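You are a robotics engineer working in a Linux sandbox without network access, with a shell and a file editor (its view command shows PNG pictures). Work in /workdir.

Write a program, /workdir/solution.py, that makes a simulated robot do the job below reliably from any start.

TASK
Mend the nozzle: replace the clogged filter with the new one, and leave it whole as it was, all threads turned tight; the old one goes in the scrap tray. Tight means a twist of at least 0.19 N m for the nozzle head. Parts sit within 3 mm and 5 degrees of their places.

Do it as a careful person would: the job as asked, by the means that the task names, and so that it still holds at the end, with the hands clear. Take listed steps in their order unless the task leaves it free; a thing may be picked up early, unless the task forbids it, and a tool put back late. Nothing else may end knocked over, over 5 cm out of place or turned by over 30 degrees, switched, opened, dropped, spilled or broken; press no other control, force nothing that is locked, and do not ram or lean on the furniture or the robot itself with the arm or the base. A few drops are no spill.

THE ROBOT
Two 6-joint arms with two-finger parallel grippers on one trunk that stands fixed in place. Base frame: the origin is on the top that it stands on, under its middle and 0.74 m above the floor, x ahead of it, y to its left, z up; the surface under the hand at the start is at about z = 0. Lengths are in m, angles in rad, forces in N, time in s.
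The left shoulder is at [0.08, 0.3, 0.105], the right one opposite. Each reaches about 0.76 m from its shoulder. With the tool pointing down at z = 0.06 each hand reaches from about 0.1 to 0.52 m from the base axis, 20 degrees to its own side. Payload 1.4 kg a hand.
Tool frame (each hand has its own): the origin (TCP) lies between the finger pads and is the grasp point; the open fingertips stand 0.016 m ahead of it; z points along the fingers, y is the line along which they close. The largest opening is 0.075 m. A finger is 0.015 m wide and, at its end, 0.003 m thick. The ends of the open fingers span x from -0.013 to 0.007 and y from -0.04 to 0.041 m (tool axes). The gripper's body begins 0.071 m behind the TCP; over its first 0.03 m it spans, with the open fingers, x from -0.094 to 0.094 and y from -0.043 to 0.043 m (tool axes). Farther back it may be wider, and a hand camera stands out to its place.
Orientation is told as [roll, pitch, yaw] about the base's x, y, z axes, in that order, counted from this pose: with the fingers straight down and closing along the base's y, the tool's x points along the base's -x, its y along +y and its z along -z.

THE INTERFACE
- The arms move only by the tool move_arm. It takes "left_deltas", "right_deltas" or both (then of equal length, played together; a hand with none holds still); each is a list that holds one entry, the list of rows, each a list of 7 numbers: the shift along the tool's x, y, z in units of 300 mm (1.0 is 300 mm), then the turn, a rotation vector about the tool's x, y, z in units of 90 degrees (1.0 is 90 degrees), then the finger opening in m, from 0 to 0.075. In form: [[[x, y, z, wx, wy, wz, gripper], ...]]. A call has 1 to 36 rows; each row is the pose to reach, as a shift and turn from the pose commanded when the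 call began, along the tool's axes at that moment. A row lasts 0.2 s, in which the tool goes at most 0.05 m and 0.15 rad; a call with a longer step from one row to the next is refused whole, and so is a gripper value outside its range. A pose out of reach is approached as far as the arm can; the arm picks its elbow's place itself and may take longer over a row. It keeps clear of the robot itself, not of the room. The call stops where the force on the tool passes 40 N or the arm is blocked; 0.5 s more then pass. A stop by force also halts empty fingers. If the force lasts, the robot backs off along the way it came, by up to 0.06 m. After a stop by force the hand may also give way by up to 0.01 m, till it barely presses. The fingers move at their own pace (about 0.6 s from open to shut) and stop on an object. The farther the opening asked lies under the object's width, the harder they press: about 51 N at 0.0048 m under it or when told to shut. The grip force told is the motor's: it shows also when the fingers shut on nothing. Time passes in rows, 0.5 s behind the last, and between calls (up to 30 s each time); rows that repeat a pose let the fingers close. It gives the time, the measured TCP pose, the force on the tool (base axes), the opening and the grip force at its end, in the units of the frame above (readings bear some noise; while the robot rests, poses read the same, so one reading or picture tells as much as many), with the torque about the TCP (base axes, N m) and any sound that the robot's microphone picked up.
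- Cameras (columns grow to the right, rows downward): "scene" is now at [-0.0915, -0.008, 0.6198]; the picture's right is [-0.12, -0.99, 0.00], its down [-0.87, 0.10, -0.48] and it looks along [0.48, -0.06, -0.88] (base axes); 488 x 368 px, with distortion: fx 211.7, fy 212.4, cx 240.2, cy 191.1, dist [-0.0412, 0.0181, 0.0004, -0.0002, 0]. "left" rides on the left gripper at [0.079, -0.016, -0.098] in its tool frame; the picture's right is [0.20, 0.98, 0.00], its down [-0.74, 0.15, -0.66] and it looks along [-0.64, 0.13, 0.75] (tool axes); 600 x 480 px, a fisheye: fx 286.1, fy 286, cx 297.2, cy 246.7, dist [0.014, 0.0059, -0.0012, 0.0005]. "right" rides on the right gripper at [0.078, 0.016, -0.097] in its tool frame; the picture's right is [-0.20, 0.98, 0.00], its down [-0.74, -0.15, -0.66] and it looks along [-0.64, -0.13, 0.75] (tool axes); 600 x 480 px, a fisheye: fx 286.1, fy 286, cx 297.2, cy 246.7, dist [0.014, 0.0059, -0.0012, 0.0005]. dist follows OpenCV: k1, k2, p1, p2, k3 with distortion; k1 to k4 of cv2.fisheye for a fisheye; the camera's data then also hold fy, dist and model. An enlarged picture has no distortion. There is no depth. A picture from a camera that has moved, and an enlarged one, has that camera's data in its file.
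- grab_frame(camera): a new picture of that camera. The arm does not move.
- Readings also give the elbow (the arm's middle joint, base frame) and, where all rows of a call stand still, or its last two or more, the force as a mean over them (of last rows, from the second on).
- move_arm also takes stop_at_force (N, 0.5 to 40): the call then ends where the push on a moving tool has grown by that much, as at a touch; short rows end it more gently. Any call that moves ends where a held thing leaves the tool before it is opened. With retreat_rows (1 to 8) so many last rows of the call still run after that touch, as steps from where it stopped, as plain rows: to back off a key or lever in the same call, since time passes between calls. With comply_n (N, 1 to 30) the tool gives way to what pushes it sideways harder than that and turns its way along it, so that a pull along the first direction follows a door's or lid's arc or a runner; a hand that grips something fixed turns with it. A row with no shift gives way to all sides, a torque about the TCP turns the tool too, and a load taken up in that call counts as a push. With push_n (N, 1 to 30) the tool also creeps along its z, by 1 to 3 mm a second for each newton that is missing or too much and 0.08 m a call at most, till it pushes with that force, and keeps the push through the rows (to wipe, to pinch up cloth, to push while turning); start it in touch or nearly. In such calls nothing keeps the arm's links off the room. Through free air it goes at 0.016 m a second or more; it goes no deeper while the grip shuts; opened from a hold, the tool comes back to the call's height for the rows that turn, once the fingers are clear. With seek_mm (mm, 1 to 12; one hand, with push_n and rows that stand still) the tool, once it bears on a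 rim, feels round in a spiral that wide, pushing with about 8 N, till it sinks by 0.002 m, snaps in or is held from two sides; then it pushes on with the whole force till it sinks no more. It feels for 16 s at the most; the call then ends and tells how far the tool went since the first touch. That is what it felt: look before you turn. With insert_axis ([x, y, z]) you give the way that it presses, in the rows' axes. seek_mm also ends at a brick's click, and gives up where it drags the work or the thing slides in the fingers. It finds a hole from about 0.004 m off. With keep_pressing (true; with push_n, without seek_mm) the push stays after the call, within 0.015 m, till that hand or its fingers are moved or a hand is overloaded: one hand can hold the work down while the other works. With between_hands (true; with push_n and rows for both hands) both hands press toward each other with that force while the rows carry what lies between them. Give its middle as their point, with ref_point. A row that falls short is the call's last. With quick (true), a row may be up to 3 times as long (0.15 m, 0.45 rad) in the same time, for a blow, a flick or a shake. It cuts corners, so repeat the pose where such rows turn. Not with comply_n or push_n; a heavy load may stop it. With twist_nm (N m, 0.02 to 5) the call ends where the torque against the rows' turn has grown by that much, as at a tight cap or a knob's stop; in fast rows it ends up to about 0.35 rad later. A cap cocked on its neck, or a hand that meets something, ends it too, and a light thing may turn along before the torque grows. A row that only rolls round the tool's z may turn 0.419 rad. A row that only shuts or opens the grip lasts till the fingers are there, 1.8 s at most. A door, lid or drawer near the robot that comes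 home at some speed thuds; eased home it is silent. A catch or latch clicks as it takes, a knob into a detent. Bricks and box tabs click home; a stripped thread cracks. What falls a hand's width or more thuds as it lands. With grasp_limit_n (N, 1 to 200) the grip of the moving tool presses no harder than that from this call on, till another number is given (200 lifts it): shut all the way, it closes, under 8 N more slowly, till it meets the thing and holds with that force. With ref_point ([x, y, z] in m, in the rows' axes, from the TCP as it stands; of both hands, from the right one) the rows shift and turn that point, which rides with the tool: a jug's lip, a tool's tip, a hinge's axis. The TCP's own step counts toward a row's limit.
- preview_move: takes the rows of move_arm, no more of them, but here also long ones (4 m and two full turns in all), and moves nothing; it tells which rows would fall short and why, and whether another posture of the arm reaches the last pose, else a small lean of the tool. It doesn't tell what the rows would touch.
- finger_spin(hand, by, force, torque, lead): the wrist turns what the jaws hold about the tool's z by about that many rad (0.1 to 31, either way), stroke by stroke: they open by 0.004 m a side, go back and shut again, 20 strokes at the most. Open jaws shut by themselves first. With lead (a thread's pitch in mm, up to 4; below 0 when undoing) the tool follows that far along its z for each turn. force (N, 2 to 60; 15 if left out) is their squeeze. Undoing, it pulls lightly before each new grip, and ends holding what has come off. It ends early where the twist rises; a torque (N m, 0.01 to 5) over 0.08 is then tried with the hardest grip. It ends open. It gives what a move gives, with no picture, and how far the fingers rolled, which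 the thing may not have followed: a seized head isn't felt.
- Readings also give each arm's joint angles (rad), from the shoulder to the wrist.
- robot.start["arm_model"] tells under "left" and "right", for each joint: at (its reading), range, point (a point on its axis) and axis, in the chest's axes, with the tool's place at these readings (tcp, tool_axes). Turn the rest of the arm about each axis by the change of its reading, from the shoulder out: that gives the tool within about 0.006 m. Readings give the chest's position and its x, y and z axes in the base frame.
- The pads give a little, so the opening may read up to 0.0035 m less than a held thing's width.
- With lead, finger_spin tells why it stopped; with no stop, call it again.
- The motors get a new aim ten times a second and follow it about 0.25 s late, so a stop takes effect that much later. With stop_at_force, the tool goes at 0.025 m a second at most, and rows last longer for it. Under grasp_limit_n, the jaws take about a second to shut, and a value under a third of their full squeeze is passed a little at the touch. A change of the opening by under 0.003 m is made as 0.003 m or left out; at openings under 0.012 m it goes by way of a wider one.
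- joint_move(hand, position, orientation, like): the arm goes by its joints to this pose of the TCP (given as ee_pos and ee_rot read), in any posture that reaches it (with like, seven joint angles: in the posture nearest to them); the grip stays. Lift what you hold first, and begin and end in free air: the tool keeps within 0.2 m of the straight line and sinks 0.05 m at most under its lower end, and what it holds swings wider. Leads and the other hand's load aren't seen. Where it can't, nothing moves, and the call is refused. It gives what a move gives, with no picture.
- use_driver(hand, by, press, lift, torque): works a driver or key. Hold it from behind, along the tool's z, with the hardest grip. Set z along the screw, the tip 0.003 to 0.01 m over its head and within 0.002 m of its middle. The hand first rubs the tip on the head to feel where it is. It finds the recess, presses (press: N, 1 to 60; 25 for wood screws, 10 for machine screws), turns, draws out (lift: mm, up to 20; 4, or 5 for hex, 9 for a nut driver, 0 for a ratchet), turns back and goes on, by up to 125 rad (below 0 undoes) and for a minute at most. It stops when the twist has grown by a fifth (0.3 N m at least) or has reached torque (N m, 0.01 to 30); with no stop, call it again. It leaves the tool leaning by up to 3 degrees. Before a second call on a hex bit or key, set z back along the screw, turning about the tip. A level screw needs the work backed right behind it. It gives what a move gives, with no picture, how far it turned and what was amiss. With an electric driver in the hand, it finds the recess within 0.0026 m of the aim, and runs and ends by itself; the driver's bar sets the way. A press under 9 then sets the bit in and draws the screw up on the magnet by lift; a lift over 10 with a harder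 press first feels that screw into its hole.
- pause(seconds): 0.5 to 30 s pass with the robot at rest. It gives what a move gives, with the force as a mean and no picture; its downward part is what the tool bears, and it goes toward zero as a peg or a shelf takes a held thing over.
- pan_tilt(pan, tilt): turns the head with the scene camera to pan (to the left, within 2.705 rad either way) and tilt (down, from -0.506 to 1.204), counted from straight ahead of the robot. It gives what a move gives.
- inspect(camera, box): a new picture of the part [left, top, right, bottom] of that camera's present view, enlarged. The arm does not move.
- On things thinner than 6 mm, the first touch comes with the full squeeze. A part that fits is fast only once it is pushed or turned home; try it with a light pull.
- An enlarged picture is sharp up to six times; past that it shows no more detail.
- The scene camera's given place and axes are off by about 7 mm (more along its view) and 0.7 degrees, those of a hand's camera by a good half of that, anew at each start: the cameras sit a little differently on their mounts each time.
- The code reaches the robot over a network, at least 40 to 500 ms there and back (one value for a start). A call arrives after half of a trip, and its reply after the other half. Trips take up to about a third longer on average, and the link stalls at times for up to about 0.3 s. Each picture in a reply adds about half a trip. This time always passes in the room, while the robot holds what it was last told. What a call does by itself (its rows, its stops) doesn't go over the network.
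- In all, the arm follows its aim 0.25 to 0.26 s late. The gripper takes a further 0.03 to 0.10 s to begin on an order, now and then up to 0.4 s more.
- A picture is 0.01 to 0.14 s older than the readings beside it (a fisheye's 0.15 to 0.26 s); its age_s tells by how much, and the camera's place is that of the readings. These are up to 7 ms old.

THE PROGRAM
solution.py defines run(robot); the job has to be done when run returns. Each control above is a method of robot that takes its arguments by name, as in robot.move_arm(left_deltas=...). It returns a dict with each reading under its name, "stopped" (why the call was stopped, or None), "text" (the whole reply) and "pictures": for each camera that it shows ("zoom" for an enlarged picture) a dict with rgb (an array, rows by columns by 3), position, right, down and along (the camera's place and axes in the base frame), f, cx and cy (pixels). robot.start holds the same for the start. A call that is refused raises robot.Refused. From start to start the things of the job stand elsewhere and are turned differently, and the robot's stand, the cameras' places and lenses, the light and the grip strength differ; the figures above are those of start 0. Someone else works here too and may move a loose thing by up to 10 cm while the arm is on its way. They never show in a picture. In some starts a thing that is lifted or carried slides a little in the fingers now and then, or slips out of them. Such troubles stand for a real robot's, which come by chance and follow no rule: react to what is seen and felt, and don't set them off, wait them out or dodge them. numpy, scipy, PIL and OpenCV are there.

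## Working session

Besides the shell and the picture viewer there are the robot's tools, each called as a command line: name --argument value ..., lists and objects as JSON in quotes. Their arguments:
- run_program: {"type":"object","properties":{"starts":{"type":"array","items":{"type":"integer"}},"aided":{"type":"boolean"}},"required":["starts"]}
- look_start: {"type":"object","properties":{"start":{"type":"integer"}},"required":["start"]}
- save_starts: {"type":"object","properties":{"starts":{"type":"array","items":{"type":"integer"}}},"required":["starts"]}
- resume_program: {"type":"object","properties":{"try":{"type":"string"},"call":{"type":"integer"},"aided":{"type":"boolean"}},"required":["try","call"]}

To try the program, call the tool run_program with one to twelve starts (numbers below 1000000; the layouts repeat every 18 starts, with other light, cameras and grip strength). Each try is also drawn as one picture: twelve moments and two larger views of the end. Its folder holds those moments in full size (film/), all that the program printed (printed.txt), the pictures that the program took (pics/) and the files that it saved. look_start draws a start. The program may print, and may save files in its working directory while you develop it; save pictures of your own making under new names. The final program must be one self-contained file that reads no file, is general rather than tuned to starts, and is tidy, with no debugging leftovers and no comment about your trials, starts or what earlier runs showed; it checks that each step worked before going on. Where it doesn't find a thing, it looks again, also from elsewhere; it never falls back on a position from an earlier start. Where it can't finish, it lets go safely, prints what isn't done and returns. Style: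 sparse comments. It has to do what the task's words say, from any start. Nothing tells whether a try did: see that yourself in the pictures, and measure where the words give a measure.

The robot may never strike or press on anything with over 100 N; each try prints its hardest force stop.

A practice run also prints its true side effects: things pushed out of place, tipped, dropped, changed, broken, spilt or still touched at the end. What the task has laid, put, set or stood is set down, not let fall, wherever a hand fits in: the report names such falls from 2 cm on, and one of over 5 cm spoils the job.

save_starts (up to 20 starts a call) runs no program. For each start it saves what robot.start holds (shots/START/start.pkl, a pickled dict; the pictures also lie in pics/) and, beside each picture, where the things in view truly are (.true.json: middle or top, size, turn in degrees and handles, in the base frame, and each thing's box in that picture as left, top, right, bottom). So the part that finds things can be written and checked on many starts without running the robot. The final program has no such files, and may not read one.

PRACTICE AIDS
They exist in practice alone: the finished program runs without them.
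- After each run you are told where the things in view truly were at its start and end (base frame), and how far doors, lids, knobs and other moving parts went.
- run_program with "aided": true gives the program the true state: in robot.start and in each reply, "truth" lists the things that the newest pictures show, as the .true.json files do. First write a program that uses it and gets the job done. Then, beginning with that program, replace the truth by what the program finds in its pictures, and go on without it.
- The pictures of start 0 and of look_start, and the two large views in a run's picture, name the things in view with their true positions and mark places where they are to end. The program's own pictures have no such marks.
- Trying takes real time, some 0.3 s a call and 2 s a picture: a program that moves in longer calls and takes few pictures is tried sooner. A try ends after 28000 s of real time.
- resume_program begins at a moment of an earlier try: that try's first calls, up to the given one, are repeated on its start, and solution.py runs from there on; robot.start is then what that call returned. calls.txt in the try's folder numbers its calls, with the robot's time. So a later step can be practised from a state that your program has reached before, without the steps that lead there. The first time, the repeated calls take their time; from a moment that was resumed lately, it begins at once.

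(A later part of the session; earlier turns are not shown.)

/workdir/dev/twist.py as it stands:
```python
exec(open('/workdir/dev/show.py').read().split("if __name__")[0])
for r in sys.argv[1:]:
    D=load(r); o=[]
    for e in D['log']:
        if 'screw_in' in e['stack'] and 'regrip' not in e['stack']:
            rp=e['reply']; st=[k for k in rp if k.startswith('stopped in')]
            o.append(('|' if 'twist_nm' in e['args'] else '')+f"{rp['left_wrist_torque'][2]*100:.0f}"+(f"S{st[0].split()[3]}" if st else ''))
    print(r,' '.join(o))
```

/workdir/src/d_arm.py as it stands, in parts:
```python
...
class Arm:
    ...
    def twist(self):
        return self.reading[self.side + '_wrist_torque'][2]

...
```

run_program --starts '[19,20,21,22,23,24,25,26,27,30,34,47]' --aided true

```text
start 19: the program ran to its end; ended at 910 s after 497 calls; force stops 0; side effects: none; picture: runs/021_start19/film.png
truly, at the start (base frame, m): filter middle [0.39, 0.011, 0.025], turned -95.0 degrees; heater band middle [0.319, 0.105, 0.084], turned -90.0 degrees; nozzle head middle [0.315, 0.105, 0.107], turned -90.0 degrees; scrap tray top [0.299, -0.201, 0.004], turned -62.0 degrees; scrap tray middle [0.299, -0.201, 0.015], turned -62.0 degrees; cup rail middle [0.4, -0.47, 0.032], turned -90.0 degrees; cup rail middle [0.33, -0.47, 0.032], turned -90.0 degrees; thumb nut middle [0.26, -0.435, 0.008], turned -90.0 degrees; nozzle leaflet middle [0.535, 0.096, 0.133], turned -91.0 degrees; thumb nut middle [0.26, -0.505, 0.008], turned -90.0 degrees; filter block middle [0.285, -0.035, 0.009], turned -90.0 degrees; gripper leaflet middle [0.639, -0.665, 0.133], turned -90.0 degrees
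truly, at the end (base frame, m): filter middle [0.315, 0.105, 0.079], turned -90.0 degrees; heater band middle [0.319, 0.105, 0.084], turned -91.0 degrees; nozzle head middle [0.315, 0.105, 0.107], turned -47.0 degrees; clogged filter middle [0.307, -0.159, 0.014], turned 156.0 degrees; scrap tray top [0.299, -0.197, 0.004], turned -62.0 degrees; thumb nut middle [0.26, -0.435, 0.008], turned -90.0 degrees; thumb nut middle [0.26, -0.505, 0.008], turned -90.0 degrees; cup rail middle [0.33, -0.47, 0.032], turned -90.0 degrees; cup rail middle [0.4, -0.47, 0.032], turned -90.0 degrees; scrap tray middle [0.299, -0.197, 0.015], turned -62.0 degrees
Trouble: the clogged filter is not where it was.
  at 177 scrap
Trouble: the fingers missed the clogged filter.
  at 198 scrap
Trouble: the heater band is not where it was.
  at 423 mount heater band
calls 497 steps 22 cpu 65

start 20: the program ran to its end; ended at 841 s after 392 calls; force stops 0; side effects: none; picture: runs/021_start20/film.png
truly, at the start (base frame, m): filter middle [0.313, 0.03, 0.025], turned 152.0 degrees; heater band middle [0.269, 0.105, 0.084], turned -90.0 degrees; nozzle head middle [0.265, 0.105, 0.107], turned -90.0 degrees; scrap tray top [0.302, -0.198, 0.004], turned -68.0 degrees; scrap tray middle [0.302, -0.198, 0.015], turned -68.0 degrees; cup rail middle [0.35, -0.47, 0.032], turned -90.0 degrees; cup rail middle [0.28, -0.47, 0.032], turned -90.0 degrees; thumb nut middle [0.21, -0.435, 0.008], turned -90.0 degrees; nozzle leaflet middle [0.54, 0.028, 0.133], turned -103.0 degrees; thumb nut middle [0.21, -0.505, 0.008], turned -90.0 degrees; filter block middle [0.235, -0.035, 0.009], turned -90.0 degrees; gripper leaflet middle [0.589, -0.665, 0.133], turned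 -90.0 degrees
truly, at the end (base frame, m): filter middle [0.265, 0.105, 0.079], turned 148.0 degrees; heater band middle [0.269, 0.105, 0.084], turned -91.0 degrees; nozzle head middle [0.265, 0.105, 0.107], turned -35.0 degrees; clogged filter middle [0.299, -0.197, 0.029], turned -120.0 degrees; scrap tray top [0.302, -0.198, 0.004], turned -68.0 degrees; thumb nut middle [0.21, -0.435, 0.008], turned -90.0 degrees; thumb nut middle [0.21, -0.505, 0.008], turned -90.0 degrees; cup rail middle [0.28, -0.47, 0.032], turned -90.0 degrees; cup rail middle [0.35, -0.47, 0.032], turned -90.0 degrees; scrap tray middle [0.302, -0.198, 0.015], turned -68.0 degrees; filter block middle [0.235, -0.035, 0.009], turned -90.0 degrees; gripper leaflet middle [0.589, -0.665, 0.133], turned -90.0 degrees
calls 392 steps 14 cpu 33

start 21: the program ran to its end; ended at 723 s after 433 calls; force stops 0; side effects: none; picture: runs/021_start21/film.png
truly, at the start (base frame, m): filter middle [0.335, 0.014, 0.025], turned 101.0 degrees; heater band middle [0.269, 0.105, 0.084], turned -90.0 degrees; nozzle head middle [0.265, 0.105, 0.107], turned -90.0 degrees; scrap tray top [0.174, -0.17, 0.004], turned -113.0 degrees; nozzle leaflet middle [0.531, 0.15, 0.133], turned -100.0 degrees; cup rail middle [0.35, -0.47, 0.032], turned -90.0 degrees; cup rail middle [0.28, -0.47, 0.032], turned -90.0 degrees; thumb nut middle [0.21, -0.435, 0.008], turned -90.0 degrees; scrap tray middle [0.174, -0.17, 0.015], turned -113.0 degrees; thumb nut middle [0.21, -0.505, 0.008], turned -90.0 degrees; filter block middle [0.235, -0.035, 0.009], turned -90.0 degrees; gripper leaflet middle [0.589, -0.665, 0.133], turned -90.0 degrees
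truly, at the end (base frame, m): filter middle [0.265, 0.105, 0.079], turned 101.0 degrees; heater band middle [0.269, 0.105, 0.084], turned -90.0 degrees; nozzle head middle [0.265, 0.105, 0.107], turned -31.0 degrees; clogged filter middle [0.177, -0.174, 0.029], turned -123.0 degrees; scrap tray top [0.174, -0.17, 0.004], turned -113.0 degrees; thumb nut middle [0.21, -0.435, 0.008], turned -90.0 degrees; thumb nut middle [0.21, -0.505, 0.008], turned -90.0 degrees; cup rail middle [0.28, -0.47, 0.032], turned -90.0 degrees; cup rail middle [0.35, -0.47, 0.032], turned -90.0 degrees; scrap tray middle [0.174, -0.17, 0.015], turned -113.0 degrees; nozzle leaflet middle [0.531, 0.15, 0.133], turned -100.0 degrees; filter block middle [0.235, -0.035, 0.009], turned -90.0 degrees
calls 433 steps 14 cpu 33

start 22: the program ran to its end; ended at 813 s after 461 calls; force stops 0; side effects: none; picture: runs/021_start22/film.png
truly, at the start (base frame, m): filter middle [0.142, -0.123, 0.025], turned -127.0 degrees; heater band middle [0.269, 0.055, 0.084], turned -90.0 degrees; nozzle head middle [0.265, 0.055, 0.107], turned -90.0 degrees; scrap tray top [0.335, -0.209, 0.004], turned -88.0 degrees; scrap tray middle [0.335, -0.209, 0.015], turned -88.0 degrees; nozzle leaflet middle [0.471, 0.115, 0.133], turned -88.0 degrees; cup rail middle [0.35, -0.52, 0.032], turned -90.0 degrees; cup rail middle [0.28, -0.52, 0.032], turned -90.0 degrees; filter block middle [0.235, -0.085, 0.009], turned -90.0 degrees; thumb nut middle [0.21, -0.485, 0.008], turned -90.0 degrees; thumb nut middle [0.21, -0.555, 0.008], turned -90.0 degrees
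truly, at the end (base frame, m): heater band middle [0.269, 0.055, 0.084], turned -91.0 degrees; nozzle head middle [0.265, 0.055, 0.107], turned -117.0 degrees; clogged filter middle [0.344, -0.215, 0.029], turned -105.0 degrees; scrap tray top [0.335, -0.209, 0.004], turned -88.0 degrees; thumb nut middle [0.21, -0.485, 0.008], turned -90.0 degrees; cup rail middle [0.28, -0.52, 0.032], turned -90.0 degrees; thumb nut middle [0.21, -0.555, 0.008], turned -90.0 degrees; cup rail middle [0.35, -0.52, 0.032], turned -90.0 degrees; scrap tray middle [0.335, -0.209, 0.015], turned -88.0 degrees; filter block middle [0.235, -0.085, 0.009], turned -90.0 degrees; nozzle leaflet middle [0.471, 0.115, 0.133], turned -88.0 degrees
Trouble: the nozzle head is not where it was.
  at 231 mount nozzle head
calls 461 steps 18 cpu 47

start 23: the program ran to its end; ended at 731 s after 411 calls; force stops 0; side effects: none; picture: runs/021_start23/film.png
truly, at the start (base frame, m): filter middle [0.165, 0.043, 0.025], turned -56.0 degrees; heater band middle [0.269, 0.155, 0.084], turned -90.0 degrees; nozzle head middle [0.265, 0.155, 0.107], turned -90.0 degrees; scrap tray top [0.213, -0.12, 0.004], turned -119.0 degrees; cup rail middle [0.35, -0.42, 0.032], turned -90.0 degrees; nozzle leaflet middle [0.502, 0.09, 0.133], turned -84.0 degrees; cup rail middle [0.28, -0.42, 0.032], turned -90.0 degrees; thumb nut middle [0.21, -0.385, 0.008], turned -90.0 degrees; thumb nut middle [0.21, -0.455, 0.008], turned -90.0 degrees; scrap tray middle [0.213, -0.12, 0.015], turned -119.0 degrees; filter block middle [0.235, 0.015, 0.009], turned -90.0 degrees; gripper leaflet middle [0.589, -0.615, 0.133], turned -90.0 degrees
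truly, at the end (base frame, m): heater band middle [0.269, 0.155, 0.084], turned -91.0 degrees; nozzle head middle [0.265, 0.155, 0.107], turned -20.0 degrees; clogged filter middle [0.211, -0.116, 0.029], turned -126.0 degrees; scrap tray top [0.213, -0.12, 0.004], turned -119.0 degrees; thumb nut middle [0.21, -0.455, 0.008], turned -90.0 degrees; thumb nut middle [0.21, -0.385, 0.008], turned -90.0 degrees; cup rail middle [0.28, -0.42, 0.032], turned -90.0 degrees; cup rail middle [0.35, -0.42, 0.032], turned -90.0 degrees; scrap tray middle [0.213, -0.12, 0.015], turned -119.0 degrees; gripper leaflet middle [0.589, -0.615, 0.133], turned -90.0 degrees; peg board middle [0.34, -0.82, 0.008], turned -90.0 degrees
calls 411 steps 14 cpu 35

start 24: the program ran to its end; ended at 694 s after 394 calls; force stops 0; side effects: none; picture: runs/021_start24/film.png
truly, at the start (base frame, m): filter middle [0.285, 0.307, 0.025], turned -101.0 degrees; heater band middle [0.269, 0.205, 0.084], turned -90.0 degrees; nozzle head middle [0.265, 0.205, 0.107], turned -90.0 degrees; scrap tray top [0.18, -0.047, 0.004], turned -108.0 degrees; nozzle leaflet middle [0.496, 0.324, 0.133], turned -88.0 degrees; cup rail middle [0.35, -0.37, 0.032], turned -90.0 degrees; cup rail middle [0.28, -0.37, 0.032], turned -90.0 degrees; thumb nut middle [0.21, -0.335, 0.008], turned -90.0 degrees; thumb nut middle [0.21, -0.405, 0.008], turned -90.0 degrees; filter block middle [0.235, 0.065, 0.009], turned -90.0 degrees; gripper leaflet middle [0.589, -0.565, 0.133], turned -90.0 degrees; scrap tray middle [0.18, -0.047, 0.015], turned -108.0 degrees
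truly, at the end (base frame, m): filter middle [0.265, 0.205, 0.079], turned -140.0 degrees; heater band middle [0.269, 0.205, 0.084], turned -90.0 degrees; nozzle head middle [0.265, 0.205, 0.107], turned 59.0 degrees; clogged filter middle [0.179, -0.04, 0.029], turned -134.0 degrees; scrap tray top [0.18, -0.047, 0.004], turned -108.0 degrees; thumb nut middle [0.21, -0.405, 0.008], turned -90.0 degrees; cup rail middle [0.28, -0.37, 0.032], turned -90.0 degrees; thumb nut middle [0.21, -0.335, 0.008], turned -90.0 degrees; cup rail middle [0.35, -0.37, 0.032], turned -90.0 degrees; nozzle leaflet middle [0.496, 0.324, 0.133], turned -88.0 degrees; peg board middle [0.34, -0.77, 0.008], turned -90.0 degrees; filter block middle [0.235, 0.065, 0.009], turned -90.0 degrees; gripper leaflet middle [0.589, -0.565, 0.133], turned -90.0 degrees; scrap tray middle [0.18, -0.047, 0.015], turned -108.0 degrees
calls 394 steps 14 cpu 37

start 25: the program ran to its end; ended at 984 s after 545 calls; force stops 0; side effects: none; picture: runs/021_start25/film.png
truly, at the start (base frame, m): filter middle [0.291, -0.094, 0.025], turned -38.0 degrees; heater band middle [0.219, 0.005, 0.084], turned -90.0 degrees; nozzle head middle [0.215, 0.005, 0.107], turned -90.0 degrees; scrap tray top [0.313, -0.271, 0.004], turned -95.0 degrees; scrap tray middle [0.313, -0.271, 0.015], turned -95.0 degrees; nozzle leaflet middle [0.522, -0.089, 0.133], turned -97.0 degrees; filter block middle [0.185, -0.135, 0.009], turned -90.0 degrees; cup rail middle [0.3, -0.57, 0.032], turned -90.0 degrees; cup rail middle [0.23, -0.57, 0.032], turned -90.0 degrees; thumb nut middle [0.16, -0.535, 0.008], turned -90.0 degrees; thumb nut middle [0.16, -0.605, 0.008], turned -90.0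 degrees
truly, at the end (base frame, m): heater band middle [0.219, 0.005, 0.084], turned -91.0 degrees; nozzle head middle [0.215, 0.005, 0.107], turned 9.0 degrees; clogged filter middle [0.291, -0.284, 0.014], turned 104.0 degrees; scrap tray top [0.31, -0.275, 0.004], turned -95.0 degrees; thumb nut middle [0.16, -0.535, 0.008], turned -90.0 degrees; cup rail middle [0.23, -0.57, 0.032], turned -90.0 degrees; cup rail middle [0.3, -0.57, 0.032], turned -90.0 degrees; thumb nut middle [0.16, -0.605, 0.008], turned -90.0 degrees; scrap tray middle [0.31, -0.275, 0.015], turned -95.0 degrees; filter block middle [0.185, -0.135, 0.009], turned -90.0 degrees
Trouble: a pose is out of reach of the left arm.
  at 175 scrap
Trouble: the clogged filter does not come free.
  at 197 scrap
Trouble: the clogged filter slipped from the fingers.
  at 217 scrap
calls 545 steps 21 cpu 86

start 26: the program ran to its end; ended at 717 s after 389 calls; force stops 0; side effects: none; picture: runs/021_start26/film.png
truly, at the start (base frame, m): filter middle [0.385, 0.08, 0.025], turned 63.0 degrees; heater band middle [0.319, 0.205, 0.084], turned -90.0 degrees; nozzle head middle [0.315, 0.205, 0.107], turned -90.0 degrees; scrap tray top [0.368, -0.088, 0.004], turned -102.0 degrees; cup rail middle [0.4, -0.37, 0.032], turned -90.0 degrees; cup rail middle [0.33, -0.37, 0.032], turned -90.0 degrees; nozzle leaflet middle [0.579, 0.317, 0.133], turned -75.0 degrees; thumb nut middle [0.26, -0.335, 0.008], turned -90.0 degrees; thumb nut middle [0.26, -0.405, 0.008], turned -90.0 degrees; scrap tray middle [0.368, -0.088, 0.015], turned -102.0 degrees; filter block middle [0.285, 0.065, 0.009], turned -90.0 degrees; gripper leaflet middle [0.639, -0.565, 0.133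], turned -90.0 degrees
truly, at the end (base frame, m): filter middle [0.315, 0.205, 0.079], turned 66.0 degrees; heater band middle [0.319, 0.205, 0.084], turned -90.0 degrees; nozzle head middle [0.315, 0.205, 0.107], turned -34.0 degrees; clogged filter middle [0.363, -0.086, 0.029], turned -117.0 degrees; scrap tray top [0.368, -0.088, 0.004], turned -102.0 degrees; thumb nut middle [0.26, -0.405, 0.008], turned -90.0 degrees; thumb nut middle [0.26, -0.335, 0.008], turned -90.0 degrees; cup rail middle [0.33, -0.37, 0.032], turned -90.0 degrees; cup rail middle [0.4, -0.37, 0.032], turned -90.0 degrees; parts block middle [0.265, -0.77, 0.009], turned -90.0 degrees; peg board middle [0.39, -0.77, 0.008], turned -90.0 degrees; nozzle leaflet middle [0.579, 0.317, 0.133], turned -75.0 degrees; filter block middle [0.285, 0.065, 0.009], turned -90.0 degrees; scrap tray middle [0.368, -0.088, 0.015], turned -102.0 degrees
calls 389 steps 14 cpu 32

start 27: the program ran to its end; ended at 731 s after 415 calls; force stops 0; side effects: none; picture: runs/021_start27/film.png
truly, at the start (base frame, m): filter middle [0.33, -0.039, 0.025], turned 96.0 degrees; heater band middle [0.319, 0.105, 0.084], turned -90.0 degrees; nozzle head middle [0.315, 0.105, 0.107], turned -90.0 degrees; scrap tray top [0.304, -0.201, 0.004], turned -55.0 degrees; scrap tray middle [0.304, -0.201, 0.015], turned -55.0 degrees; cup rail middle [0.4, -0.47, 0.032], turned -90.0 degrees; cup rail middle [0.33, -0.47, 0.032], turned -90.0 degrees; thumb nut middle [0.26, -0.435, 0.008], turned -90.0 degrees; thumb nut middle [0.26, -0.505, 0.008], turned -90.0 degrees; nozzle leaflet middle [0.587, 0.077, 0.133], turned -100.0 degrees; filter block middle [0.285, -0.035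, 0.009], turned -90.0 degrees; gripper leaflet middle [0.639, -0.665, 0.133], turned -90.0 degrees
truly, at the end (base frame, m): heater band middle [0.319, 0.105, 0.084], turned -91.0 degrees; nozzle head middle [0.315, 0.105, 0.107], turned -42.0 degrees; clogged filter middle [0.306, -0.197, 0.029], turned -109.0 degrees; scrap tray top [0.304, -0.201, 0.004], turned -55.0 degrees; thumb nut middle [0.26, -0.435, 0.008], turned -90.0 degrees; thumb nut middle [0.26, -0.505, 0.008], turned -90.0 degrees; cup rail middle [0.33, -0.47, 0.032], turned -90.0 degrees; cup rail middle [0.4, -0.47, 0.032], turned -90.0 degrees; scrap tray middle [0.304, -0.201, 0.015], turned -55.0 degrees; filter block middle [0.285, -0.035, 0.009], turned -90.0 degrees
calls 415 steps 14 cpu 33

start 30: the program ran to its end; ended at 878 s after 445 calls; force stops 0; side effects: none; picture: runs/021_start30/film.png
truly, at the start (base frame, m): filter middle [0.398, -0.043, 0.025], turned 153.0 degrees; heater band middle [0.319, 0.105, 0.084], turned -90.0 degrees; nozzle head middle [0.315, 0.105, 0.107], turned -90.0 degrees; scrap tray top [0.402, -0.153, 0.004], turned -66.0 degrees; scrap tray middle [0.402, -0.153, 0.015], turned -66.0 degrees; cup rail middle [0.4, -0.47, 0.032], turned -90.0 degrees; cup rail middle [0.33, -0.47, 0.032], turned -90.0 degrees; thumb nut middle [0.26, -0.435, 0.008], turned -90.0 degrees; thumb nut middle [0.26, -0.505, 0.008], turned -90.0 degrees; filter block middle [0.285, -0.035, 0.009], turned -90.0 degrees; nozzle leaflet middle [0.614, -0.012, 0.133], turned -89.0 degrees; gripper leaflet middle [0.639, -0.665, 0.133], turned -90.0 degrees
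truly, at the end (base frame, m): heater band middle [0.319, 0.105, 0.084], turned -92.0 degrees; nozzle head middle [0.315, 0.105, 0.107], turned -31.0 degrees; clogged filter middle [0.403, -0.159, 0.029], turned -109.0 degrees; scrap tray top [0.402, -0.153, 0.004], turned -66.0 degrees; thumb nut middle [0.26, -0.435, 0.008], turned -90.0 degrees; thumb nut middle [0.26, -0.505, 0.008], turned -90.0 degrees; cup rail middle [0.33, -0.47, 0.032], turned -90.0 degrees; cup rail middle [0.4, -0.47, 0.032], turned -90.0 degrees; scrap tray middle [0.402, -0.153, 0.015], turned -66.0 degrees; filter block middle [0.285, -0.035, 0.009], turned -90.0 degrees
calls 445 steps 14 cpu 35

start 34: the program ran to its end; ended at 368 s after 207 calls; force stops 0; side effects: none; picture: runs/021_start34/film.png
truly, at the start (base frame, m): filter middle [0.09, -0.022, 0.025], turned 158.0 degrees; heater band middle [0.269, 0.055, 0.084], turned -90.0 degrees; nozzle head middle [0.265, 0.055, 0.107], turned -90.0 degrees; scrap tray top [0.211, -0.19, 0.004], turned -95.0 degrees; scrap tray middle [0.211, -0.19, 0.015], turned -95.0 degrees; nozzle leaflet middle [0.52, 0.153, 0.133], turned -80.0 degrees; cup rail middle [0.35, -0.52, 0.032], turned -90.0 degrees; cup rail middle [0.28, -0.52, 0.032], turned -90.0 degrees; filter block middle [0.235, -0.085, 0.009], turned -90.0 degrees; thumb nut middle [0.21, -0.485, 0.008], turned -90.0 degrees; thumb nut middle [0.21, -0.555, 0.008], turned -90.0 degrees
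truly, at the end (base frame, m): filter middle [0.068, 0.014, 0.01], turned -148.0 degrees; heater band middle [0.299, 0.213, 0.022], turned -80.0 degrees; nozzle head middle [0.14, 0.072, 0.033], turned -59.0 degrees; clogged filter middle [0.212, -0.189, 0.029], turned -109.0 degrees; scrap tray top [0.211, -0.19, 0.004], turned -95.0 degrees; thumb nut middle [0.21, -0.485, 0.008], turned -90.0 degrees; cup rail middle [0.28, -0.52, 0.032], turned -90.0 degrees; thumb nut middle [0.21, -0.555, 0.008], turned -90.0 degrees; cup rail middle [0.35, -0.52, 0.032], turned -90.0 degrees; scrap tray middle [0.211, -0.19, 0.015], turned -95.0 degrees; filter block middle [0.235, -0.085, 0.009], turned -90.0 degrees; nozzle leaflet middle [0.52, 0.153, 0.133], turned -80.0 degrees
Trouble: the new filter slipped from the fingers.
  at 180 mount new filter
Trouble: no hand can take the new filter.
  at 207 mount new filter
Trouble: no hand can take the new filter.
  at 207 mount new filter
Trouble: no hand can take the new filter.
  at 207 mount new filter
Trouble: no hand can take the new filter.
  at 207 mount new filter
Trouble: no hand can take the new filter.
  at 207 mount new filter
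Trouble: no hand can take the new filter.
  at 207 mount new filter
Trouble: no hand can take the new filter.
  at 207 mount new filter
Trouble: no hand can take the new filter.
  at 207 mount new filter
Trouble: no hand can take the new filter.
  at 207 mount new filter
Trouble: no hand can take the new filter.
  at 207 mount new filter
Trouble: no hand can take the new filter.
  at 207 mount new filter
Trouble: no hand can take the new filter.
  at 207 mount new filter
Not done: the new filter is not in the nozzle.
Not done: the nozzle head is not screwed tight.
Not done: the heater band is not back as it was.
calls 207 steps 36 cpu 36

start 47: the program ran to its end; ended at 713 s after 428 calls; force stops 0; side effects: none; picture: runs/021_start47/film.png
truly, at the start (base frame, m): filter middle [0.471, 0.146, 0.025], turned -70.0 degrees; heater band middle [0.319, 0.155, 0.084], turned -90.0 degrees; nozzle head middle [0.315, 0.155, 0.107], turned -90.0 degrees; scrap tray top [0.381, -0.146, 0.004], turned -64.0 degrees; cup rail middle [0.4, -0.42, 0.032], turned -90.0 degrees; cup rail middle [0.33, -0.42, 0.032], turned -90.0 degrees; scrap tray middle [0.381, -0.146, 0.015], turned -64.0 degrees; thumb nut middle [0.26, -0.385, 0.008], turned -90.0 degrees; thumb nut middle [0.26, -0.455, 0.008], turned -90.0 degrees; nozzle leaflet middle [0.612, 0.062, 0.133], turned -92.0 degrees; filter block middle [0.285, 0.015, 0.009], turned -90.0 degrees; gripper leaflet middle [0.639, -0.615, 0.133], turned -90.0 degrees
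truly, at the end (base frame, m): filter middle [0.315, 0.155, 0.079], turned -76.0 degrees; heater band middle [0.319, 0.155, 0.084], turned -90.0 degrees; nozzle head middle [0.315, 0.155, 0.107], turned -32.0 degrees; clogged filter middle [0.378, -0.144, 0.029], turned -111.0 degrees; scrap tray top [0.381, -0.146, 0.004], turned -64.0 degrees; thumb nut middle [0.26, -0.455, 0.008], turned -90.0 degrees; thumb nut middle [0.26, -0.385, 0.008], turned -90.0 degrees; cup rail middle [0.33, -0.42, 0.032], turned -90.0 degrees; cup rail middle [0.4, -0.42, 0.032], turned -90.0 degrees; scrap tray middle [0.381, -0.146, 0.015], turned -64.0 degrees; parts block middle [0.265, -0.82, 0.009], turned -90.0 degrees
calls 428 steps 14 cpu 38
```

```bash
cd /workdir
python dev/twist.py 021_start{19,20,21,22,23,24,25,26,27,30,47} | awk '{printf "%s n=%d ...", $1, gsub(/\|/,"|"); for(i=NF-13;i<=NF;i++) printf " %s",$i; print ""}'; python dev/show.py 021_start19 152 215 'clogged filter' | cut -c1-170
```

```text
021_start19 n=9 ... 11 6 |7 10 13 19 |-9S7 10 12 10 |-10S25 19 36 71
021_start20 n=8 ... 10 5 13 |9 13 10 3 |11 8 16 17 |53 54 53
021_start21 n=15 ... 9 12 11 |4 11 13 10 |4 10 9 9 |111 51 39
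021_start22 n=8 ... 8 11 12 |11 6 12 13 |8 7 11 15 |95 56 101
021_start23 n=8 ... 10 |5 9 8 13 |10 8 9 3 |89 41 32 36 60
021_start24 n=10 ... 9 9 6 |-9S22 8 12 11 |-5S16 7 14 10 |72 21 65
021_start25 n=10 ... 5 11 5 |7 12 15 15 |13 12 9 11 |-10S15 41 40
021_start26 n=10 ... 14 |11 10 6 13 |11 10 12 8 |34 35 39 39 58
021_start27 n=9 ... |12 9 9 9 |-11S21 18 21 17 24 28 29 33 36 44
021_start30 n=8 ... 10 9 13 |11 11 10 9 |4 13 11 8 |-1S23 58 69
021_start47 n=10 ... 10 8 8 |7 7 7 13 |6 12 11 6 |-20S25 38 44
152 l settle<approach [310 112 143] e [-1.4 2.1 3.6] [1 2 2] F [-1 -0 2] w 47.5  
153 l approach<take [310 110 112] e [-1.0 1.0 4.2] [0 1 -0] F [-1 -0 2] w 47.5  
154 see_nozzle<see nozzle 0.83 [315.8 106.5 -0.2] up[-3 1] yaw-0 | [315 105 79] y-89.0 t0
155 see<confirm filter 0.98 [315.6 106.4 54.3] up[-1 -1] yaw-35 | [315 105 79] y-89.0 t0
156 l settle<approach [311 111 105] e [-1.3 1.5 2.3] [2 3 3] F [-1 -0 3] w 47.5  
157 l settle<approach [312 109 105] e [0.0 0.0 1.6] [-5 -3 2] F [0 0 2] w 47.5  
158 l shut<grip [312 108 103] e [-0.3 -0.6 -0.2] [-4 -1 -0] F [1 0 2] w 19.1  
159 l pull<take [311 108 122] e [-0.7 -0.6 -1.0] [-4 -1 -1] F [1 0 -4] w 19.1  
160 l lift<pull [309 109 147] e [-2.6 0.8 -2.8] [3 13 1] F [-3 3 -3] w 19.1 foot[312.0 107.3 98.7] 
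161 see_load<lift Bench. 0.90 [311.0 107.3 98.1] up[18 -2] yaw-35 | [312 106 124] y-90.0 t1
162 l travel<overlook [258 -120 188] e [-1.8 1.2 0.5] [-1 1 -4] F [-2 7 -5] w 19.1 foot[258.8 -120.8 139.2] 
163 see<scrap tray_m 0.94 [298.8 -204.0 4.1] up[7 -9] yaw-62 | [260 -123 160] y-120.0 t4
164 l travel<carry [294 -194 98] e [-1.0 2.1 0.8] [4 3 2] F [1 -1 1] w 19.1 foot[296.6 -199.4 49.0] 
165 see_load<carry Bench. 0.91 [296.7 -199.4 49.1] up[-20 42] yaw-64 | [296 -199 68] y-120.0 t2
166 l settle<set_down [294 -193 74] e [-0.9 2.7 0.5] [11 5 -0] F [-2 5 -3] w 19.1 foot[295.5 -196.2 24.5] 
167 l settle<set_down [296 -198 74] e [1.6 -1.8 1.2] [-8 -5 1] F [2 -3 1] w 19.1 foot[298.5 -201.6 25.3] 
168 l settle<set_down [294 -194 69] e [-1.1 2.6 -4.7] [15 6 -0] F [3 -7 1] w 19.1 foot[295.4 -196.2 19.3] 
169 l settle<set_down [297 -199 74] e [2.3 -3.3 0.4] [-14 -8 1] F [3 -8 1] w 19.1 foot[299.4 -203.4 24.5] 
170 l settle<set_down [295 -194 72] e [-0.3 2.3 -0.9] [10 3 1] F [3 -5 0] w 19.1 foot[296.2 -196.7 23.1] 
171 l settle<set_down [295 -196 70] e [0.3 -0.2 -3.1] [-0 -2 -0] F [2 -5 -2] w 19.1 foot[297.0 -199.7 21.0] 
172 l settle<set_down [294 -195 74] e [-0.9 1.4 0.8] [4 2 -1] F [-3 5 -2] w 19.1 foot[295.7 -197.8 24.9] 
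173 l lower<set_down [295 -196 77] e [-0.2 -0.1 6.8] [-4 -1 -1] F [3 -5 0] w 19.1 foot[296.6 -199.7 27.7] 
174 l open<release [294 -194 81] e [-0.6 2.0 3.9] [5 1 1] F [-2 3 -2] w 19.1  
175 l open<release [294 -194 81] e [-0.6 2.1 4.6] [5 1 1] F [-3 6 -1] w 48.1  
176 l release<set_down [295 -194 120] e [0.6 -0.2 7.3] [-11 -8 1] F [2 -5 0] w 48.1  
177 see<confirm filter 0.48 [285.2 -187.3 29.7] up[-4 22] yaw-65 | [307 -159 14] y156.0 t90
178 l withdraw [295 -193 177] e [0.6 1.1 6.8] [-2 -6 3] F [-0 1 -2] w 48.1  
179 l travel<overlook [313 108 194] e [-2.3 0.5 5.8] [-9 -9 -4] F [3 -3 3] w 48.1  
180 l open<overlook [313 108 193] e [-1.9 0.7 5.2] [-4 -9 -5] F [0 -0 -1] w 75.0  
181 see_nozzle<see nozzle 0.81 [314.0 108.2 -0.4] up[3 -1] yaw-0
182 see<find_at_nozzle filter 0.67 [317.8 99.6 55.5] up[-274 274] yaw2
183 l travel<approach [304 114 149] e [2.0 -1.5 9.0] [-14 -16 -3] F [2 -3 2] w 75.0  
184 l open<approach [304 115 148] e [2.1 -0.8 8.3] [-14 -18 -6] F [1 -2 1] w 48.1  
185 see_nozzle<see nozzle 0.71 [316.1 105.8 -0.5] up[7 -7] yaw0 | [307 -159 14] y156.0 t90
186 see<confirm filter 0.61 [294.0 112.9 54.0] up[-230 253] yaw-46
187 l travel<approach [281 126 147] e [1.3 -2.1 8.2] [-19 -17 -0] F [3 -1 1] w 48.1  
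188 see<confirm filter 0.59 [277.0 109.9 54.3] up[-236 239] yaw-34
189 l travel<approach [263 123 147] e [0.7 -1.8 7.7] [-14 -18 -10] F [2 -1 1] w 48.1  
190 see<confirm filter 0.50 [274.5 88.0 53.6] up[-197 211] yaw-46 | [307 -159 14] y156.0 t90
191 l travel<approach [263 100 143] e [0.8 -1.7 4.4] [-9 -2 2] F [-1 3 -3] w 48.1  
192 see<confirm filter 0.62 [278.1 98.0 52.9] up[-177 148] yaw-46 | [307 -159 14] y156.0 t90
193 l settle<approach [267 107 142] e [0.9 -1.5 3.8] [-4 -6 -3] F [-2 1 -2] w 48.1  
194 l approach<take [267 107 110] e [0.6 -1.1 5.9] [-10 -10 -1] F [-0 -1 2] w 48.1  
195 see<confirm filter 0.60 [287.1 103.8 52.4] up[-181 165] yaw-46
196 l settle<approach [277 114 105] e [1.3 -0.7 6.0] [-6 -8 -0] F [-1 -1 2] w 48.1  
197 l settle<approach [275 115 100] e [0.0 -0.1 0.9] [-4 2 7] F [0 -0 2] w 48.1  
198 l shut<grip [275 115 98] e [-0.0 -0.3 -0.5] [-1 2 7] F [1 0 2] w 0.0  
199 l open<withdraw [275 114 99] e [-0.6 -0.7 0.5] [-2 -1 -3] F [1 0 -1] w 0.0  
200 l open<withdraw [275 114 99] e [-0.2 -0.3 0.8] [-3 -1 -1] F [2 -1 1] w 20.2  
201 l withdraw [276 112 169] e [0.8 -2.3 -0.8] [-7 2 -3] F [-1 2 -3] w 20.2  
202 l travel<overlook [316 105 189] e [0.7 -0.9 1.4] [-1 -3 4] F [-4 2 -4] w 20.2  
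203 l open<overlook [316 105 190] e [0.4 -1.0 2.0] [-4 -4 2] F [-0 0 -0] w 75.0  
204 see_nozzle<see nozzle 0.80 [314.1 108.0 -0.5] up[4 -0] yaw-0
205 see<find_at_nozzle filter 0.57 [317.3 100.1 55.6] up[-283 286] yaw2
206 l travel<rest [198 443 169] e [0.2 0.6 1.0] [18 -6 -4] F [3 1 2] w 75.0  
207 survey<plans  | [307 -159 14] y156.0 t90
208 survey<plans  | [307 -159 14] y156.0 t90
209 survey<plans  | [307 -159 14] y156.0 t90
210 survey<plans  | [307 -159 14] y156.0 t90
211 survey<plans  | [307 -159 14] y156.0 t90
212 survey<plans  | [307 -159 14] y156.0 t90
213 survey<plans  | [307 -159 14] y156.0 t90
214 survey<plans  | [307 -159 14] y156.0 t90
215 survey<plans  | [307 -159 14] y156.0 t90
```

```bash
cd /workdir; python dev/show.py 021_start34 168 207 'filter' | grep -v survey | cut -c1-170; python dev/show.py 021_start25 163 250 'clogged filter' | grep -v survey| cut -c1-170
```

```text
168 l open<release [193 -199 63] e [1.4 -1.1 1.9] [-6 -1 2] F [0 1 -2] w 48.1  
169 l release<set_down [196 -201 99] e [2.4 -2.3 1.9] [-16 -3 2] F [-1 3 -2] w 48.1  
170 see<confirm filter 0.78 [196.3 -202.6 8.0] up[8 39] yaw-64 | [90 -22 25] y158.0 t0
171 l travel<approach [80 -35 95] e [1.7 -2.9 5.5] [-26 -6 5] F [-1 0 2] w 48.1  
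172 see<confirm filter 0.94 [74.3 -28.7 4.4] up[3 2] yaw-174 | [90 -22 25] y158.0 t0
173 l settle<approach [80 -30 94] e [0.1 -2.0 5.0] [-26 -6 -7] F [-0 2 1] w 48.1  
174 l settle<approach [79 -29 90] e [-0.4 -1.1 0.8] [-2 1 8] F [0 2 0] w 48.1  
175 l approach<take [80 -29 57] e [0.5 -0.5 -0.0] [-2 -1 6] F [0 0 2] w 48.1  
176 see<confirm filter 0.96 [73.6 -28.1 3.7] up[5 -1] yaw-174 | [90 -22 25] y158.0 t0
177 l settle<approach [79 -28 52] e [-0.5 -0.2 -0.1] [-3 -2 -2] F [0 0 1] w 48.1  
178 l shut<grip [78 -27 49] e [-1.3 0.3 -3.2] [-3 -0 -0] F [1 1 1] w 19.2  
179 l pull<take [81 -28 71] e [1.7 -0.8 -0.4] [-3 -2 6] F [-0 -0 -2] w 19.2  
180 l lift<pull [82 -31 100] e [1.5 -2.2 0.6] [-6 -6 15] F [0 0 -1] w 0.0  stopped in row 5 (left hand): the held thing left the tool; the commanded pose is now the 
181 l open<withdraw [82 -31 100] e [0.0 0.0 0.0] [0 0 0] F [-0 -0 -0] w 0.0  
182 l open<withdraw [83 -31 100] e [0.7 0.0 0.0] [0 -0 2] F [0 -0 0] w 20.0  
183 l withdraw [85 -31 168] e [2.1 -0.5 -1.8] [3 -1 -3] F [1 -1 -2] w 20.0  
184 l travel<overlook [251 47 187] e [0.2 0.9 -0.8] [5 5 6] F [-2 3 -3] w 20.0  
185 l open<overlook [252 47 187] e [0.4 1.1 -0.8] [7 3 7] F [-2 3 -3] w 75.1  
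186 see_nozzle<see nozzle 0.81 [253.3 48.6 -0.6] up[-1 4] yaw1 | [68 14 10] y-148.0 t90
187 see<find_at_nozzle filter 0.51 [255.1 54.8 54.0] up[-198 1] yaw1 | [68 14 10] y-148.0 t90
188 l travel<rest [195 442 170] e [-2.7 -0.4 1.7] [5 -2 -10] F [2 2 2] w 75.1  
202 l travel<overlook [55 10 187] e [-3.0 -0.2 -1.2] [7 9 0] F [0 4 -2] w 75.1  
203 see<look_closer filter 0.90 [67.4 -16.7 14.2] up[-541 841] yaw-59 | [68 14 10] y-148.0 t90
204 l travel<rest [192 445 169] e [-5.8 2.5 1.6] [21 12 -15] F [1 2 3] w 75.1  
205 r open<calibrate_mount [196 -444 167] e [-2.5 -1.8 -0.4] [-17 1 5] F [0 0 1] w 40.0  
206 calibrate_mount<bring_in finger 0.92 [4.5 -2.2 -4.9] up[0 -0] yaw-0 | [68 14 10] y-148.0 t90
207 r open<calibrate_mount [196 -444 167] e [-2.5 -1.8 -0.4] [-17 1 5] F [-0 0 -1] w 75.1  
163 l open<release [319 -269 61] e [-0.1 -0.1 3.7] [-2 -0 -1] F [-3 6 -1] w 48.2  
164 l release<set_down [321 -273 98] e [1.5 -3.1 3.9] [-13 -5 1] F [5 -12 2] w 48.2  
165 see<confirm filter 0.95 [321.7 -273.7 9.7] up[10 -4] yaw-54 | [317 -274 29] y-87.0 t0
166 l travel<approach [321 -271 99] e [2.2 -2.2 3.9] [-12 -12 4] F [-1 5 -2] w 48.2  
167 see<confirm filter 0.96 [322.4 -273.9 7.8] up[5 -0] yaw-54 | [317 -274 29] y-87.0 t0
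168 l settle<approach [321 -271 94] e [1.8 -2.6 1.3] [-14 -6 2] F [2 -7 1] w 48.2  
169 l settle<approach [320 -270 93] e [1.0 -0.7 0.4] [-5 -2 2] F [1 -2 -2] w 48.2  
170 l approach<take [319 -268 58] e [0.1 0.7 -1.9] [5 1 2] F [4 -9 0] w 48.2  
171 see<confirm filter 0.90 [321.7 -273.1 9.1] up[55 -49] yaw-54 | [317 -274 29] y-87.0 t0
172 l settle<approach [322 -271 65] e [1.6 -0.8 8.5] [-17 -4 3] F [-4 7 -2] w 48.2  
173 l settle<approach [318 -270 54] e [-2.1 0.3 -2.2] [13 -2 -6] F [-3 7 -0] w 48.2  
174 l settle<approach [321 -270 55] e [1.0 0.3 -1.5] [1 7 7] F [0 -4 0] w 48.2  
175 l shut<grip [322 -271 53] e [1.2 -1.1 -3.7] [-5 7 6] F [2 -6 1] w 19.0  
176 l open<withdraw [322 -272 53] e [0.7 -0.7 0.1] [-7 -5 1] F [4 -8 2] w 19.0  
177 l open<withdraw [321 -273 53] e [-0.4 -1.5 0.8] [-8 -5 -1] F [0 -1 -1] w 39.0  
178 l withdraw [323 -273 171] e [1.4 0.1 0.6] [-2 -2 5] F [3 -6 2] w 39.0  
179 l travel<approach [321 -271 94] e [0.6 -0.6 -0.4] [-5 -6 4] F [0 -0 1] w 39.0  
180 l open<approach [320 -271 92] e [-0.5 -0.6 -2.1] [-0 -7 -1] F [1 -2 2] w 48.2  
181 see<confirm filter 0.99 [321.0 -277.0 8.6] up[4 1] yaw-54 | [316 -276 29] y-87.0 t0
182 l settle<approach [316 -272 86] e [-1.6 -0.2 -7.5] [6 5 2] F [4 -9 1] w 48.2  
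183 l settle<approach [318 -270 88] e [1.2 1.5 -5.4] [8 4 -0] F [0 -0 -3] w 48.2  
184 l settle<approach [317 -273 97] e [-0.1 -1.6 3.2] [-8 -4 6] F [0 1 -2] w 48.2  
185 l approach<take [318 -274 69] e [1.0 -2.1 9.0] [-15 -8 3] F [1 -2 2] w 48.2  
186 see<confirm filter 0.92 [322.1 -275.1 7.9] up[53 -46] yaw-54 | [316 -276 29] y-87.0 t0
187 l settle<approach [323 -273 65] e [2.6 -1.2 9.8] [-21 -10 8] F [-3 8 -2] w 48.2  
188 l settle<approach [319 -274 63] e [-1.2 -2.5 8.3] [-16 -5 -4] F [-1 2 0] w 48.2  
189 l settle<approach [320 -268 49] e [-0.2 4.0 -5.9] [16 7 3] F [-1 -0 1] w 48.2  
190 l settle<approach [320 -274 55] e [-1.1 -2.0 0.6] [-4 -2 -2] F [-2 4 -1] w 48.2  
191 l settle<approach [321 -270 52] e [0.8 1.8 -2.4] [7 3 3] F [4 -7 -0] w 48.2  
192 l settle<approach [320 -275 57] e [-0.4 -3.4 2.7] [-12 -5 -2] F [-2 4 -1] w 48.2  
193 l settle<approach [322 -270 52] e [1.1 1.3 -2.3] [5 0 1] F [3 -6 -0] w 48.2  
194 l settle<approach [319 -273 58] e [-1.6 -1.2 3.4] [-2 3 1] F [-2 7 -2] w 48.2  
195 l shut<grip [319 -272 57] e [-2.0 -0.4 2.2] [1 4 1] F [1 0 -0] w 19.0  
196 l pull<take [319 -267 65] e [-1.7 4.5 -9.2] [27 11 1] F [-3 8 -2] w 19.0  
197 l pull<take [321 -272 56] e [0.3 -0.2 1.6] [-4 -2 1] F [3 -7 2] w 19.0  
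198 l open<withdraw [321 -272 56] e [0.1 -0.2 -0.1] [-1 -0 0] F [1 -4 1] w 19.0  
199 l open<withdraw [321 -272 57] e [0.2 -0.4 0.3] [-2 -1 0] F [-1 -0 0] w 39.0  
200 l withdraw [322 -272 165] e [0.9 0.1 -5.0] [14 3 -1] F [1 0 -2] w 39.0  
201 l travel<approach [320 -272 94] e [-0.8 -0.2 1.2] [-1 5 -1] F [-2 5 -1] w 39.0  
202 l open<approach [320 -272 94] e [-0.9 0.0 1.0] [-0 6 -1] F [-2 7 -2] w 48.2  
203 see<confirm filter 0.98 [323.2 -277.5 8.7] up[8 2] yaw-54 | [317 -277 29] y-88.0 t0
204 l settle<approach [319 -272 87] e [-0.4 -0.3 -7.2] [16 4 -3] F [4 -8 1] w 48.2  
205 l settle<approach [320 -271 92] e [0.2 0.8 -1.3] [-0 3 4] F [3 -3 -1] w 48.2  
206 l approach<take [321 -272 66] e [0.9 -0.4 6.2] [-5 -3 0] F [1 -1 2] w 48.2  
207 see<confirm filter 0.94 [321.9 -276.3 8.2] up[47 -43] yaw-54 | [317 -277 29] y-88.0 t0
208 l settle<approach [320 -274 62] e [0.2 -0.8 7.6] [-12 -5 -1] F [-4 6 -0] w 48.2  
209 l settle<approach [320 -273 59] e [0.2 -0.5 4.4] [-8 -4 0] F [1 -2 2] w 48.2  
210 l settle<approach [320 -272 53] e [-0.5 1.2 -1.9] [10 4 0] F [-3 7 -0] w 48.2  
211 l settle<approach [320 -274 52] e [-0.5 -1.1 -2.8] [-0 -2 -1] F [1 -3 -0] w 48.2  
212 l settle<approach [320 -272 53] e [-0.0 0.5 -1.6] [5 4 -1] F [-1 2 -2] w 48.2  
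213 l shut<grip [320 -272 53] e [-0.0 0.5 -1.6] [5 4 -1] F [0 -1 1] w 19.2  
214 l pull<take [319 -270 67] e [-1.0 2.5 -7.9] [17 6 0] F [-2 5 1] w 18.9  
215 l lift<pull [319 -268 89] e [-0.3 2.5 -6.1] [17 6 -0] F [-3 6 -2] w 18.9 foot[320.2 -270.4 43.5] 
216 see_load<lift Bench. 0.96 [321.8 -270.6 31.6] up[-4 -21] yaw-54 | [314 -271 51] y-88.0 t2
217 l travel<overlook [312 -252 142] e [60.0 -133.1 -46.5] [-365 -200 179] F [1 -4 3] w 0.0  stopped in row 7 (left hand): the held thing left the tool; the commanded pos
218 l open<withdraw [312 -252 142] e [0.0 0.0 0.0] [0 0 0] F [1 -3 2] w 0.0  
219 l open<withdraw [311 -252 141] e [-0.3 -0.1 -0.1] [0 2 -1] F [-2 5 -2] w 20.0  
220 l withdraw [311 -253 159] e [-0.7 -1.2 -11.3] [26 10 -4] F [-0 1 -2] w 20.0  
221 l travel<overlook [223 7 182] e [1.0 0.0 -5.7] [24 12 1] F [0 0 -1] w 20.0  
222 l open<overlook [222 8 182] e [0.4 0.5 -5.7] [26 15 -0] F [1 -3 1] w 74.6  
223 see_nozzle<see nozzle 0.81 [220.1 8.2 -0.6] up[9 0] yaw-0 | [291 -284 14] y104.0 t90
224 see<find_at_nozzle filter 0.49 [227.6 6.9 68.5] up[-310 287] yaw3
225 l travel<rest [196 445 173] e [-2.4 3.1 5.6] [33 13 20] F [3 2 2] w 74.6  
239 l travel<overlook [320 75 186] e [0.4 -6.2 -1.7] [8 2 -17] F [-4 3 -3] w 74.6  
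240 plans<find  | [291 -284 14] y104.0 t90
241 l travel<rest [199 442 174] e [0.9 -0.0 5.7] [26 -1 19] F [3 2 3] w 74.6  
242 r travel<overlook [255 -248 189] e [-0.4 1.5 0.9] [13 -6 -3] F [-1 -0 -3] w 75.0  
243 see<look_closer filter 0.56 [272.2 -220.4 27.6] up[-54 -998] yaw88 | [291 -284 14] y104.0 t90
244 r travel<overlook [257 -251 189] e [0.1 -0.1 0.8] [-3 -9 1] F [2 0 3] w 75.0  
245 see<look_closer filter 0.55 [269.6 -228.3 19.8] up[-56 -998] yaw88 | [291 -284 14] y104.0 t90
246 r travel<overlook [250 -285 186] e [1.3 0.2 -1.6] [-1 5 -6] F [-1 1 -2] w 75.0  
247 see<look_closer filter 0.67 [256.4 -293.0 12.3] up[963 268] yaw15 | [291 -284 14] y104.0 t90
248 r travel<overlook [250 -286 189] e [0.2 -0.1 0.9] [-5 -6 -1] F [2 0 2] w 75.0  
249 see<look_closer filter 0.53 [265.2 -283.0 42.1] up[53 998] yaw88 | [291 -284 14] y104.0 t90
250 r travel<rest [198 -442 166] e [0.2 0.6 -1.9] [6 -0 -1] F [-1 2 -2] w 75.0  
```

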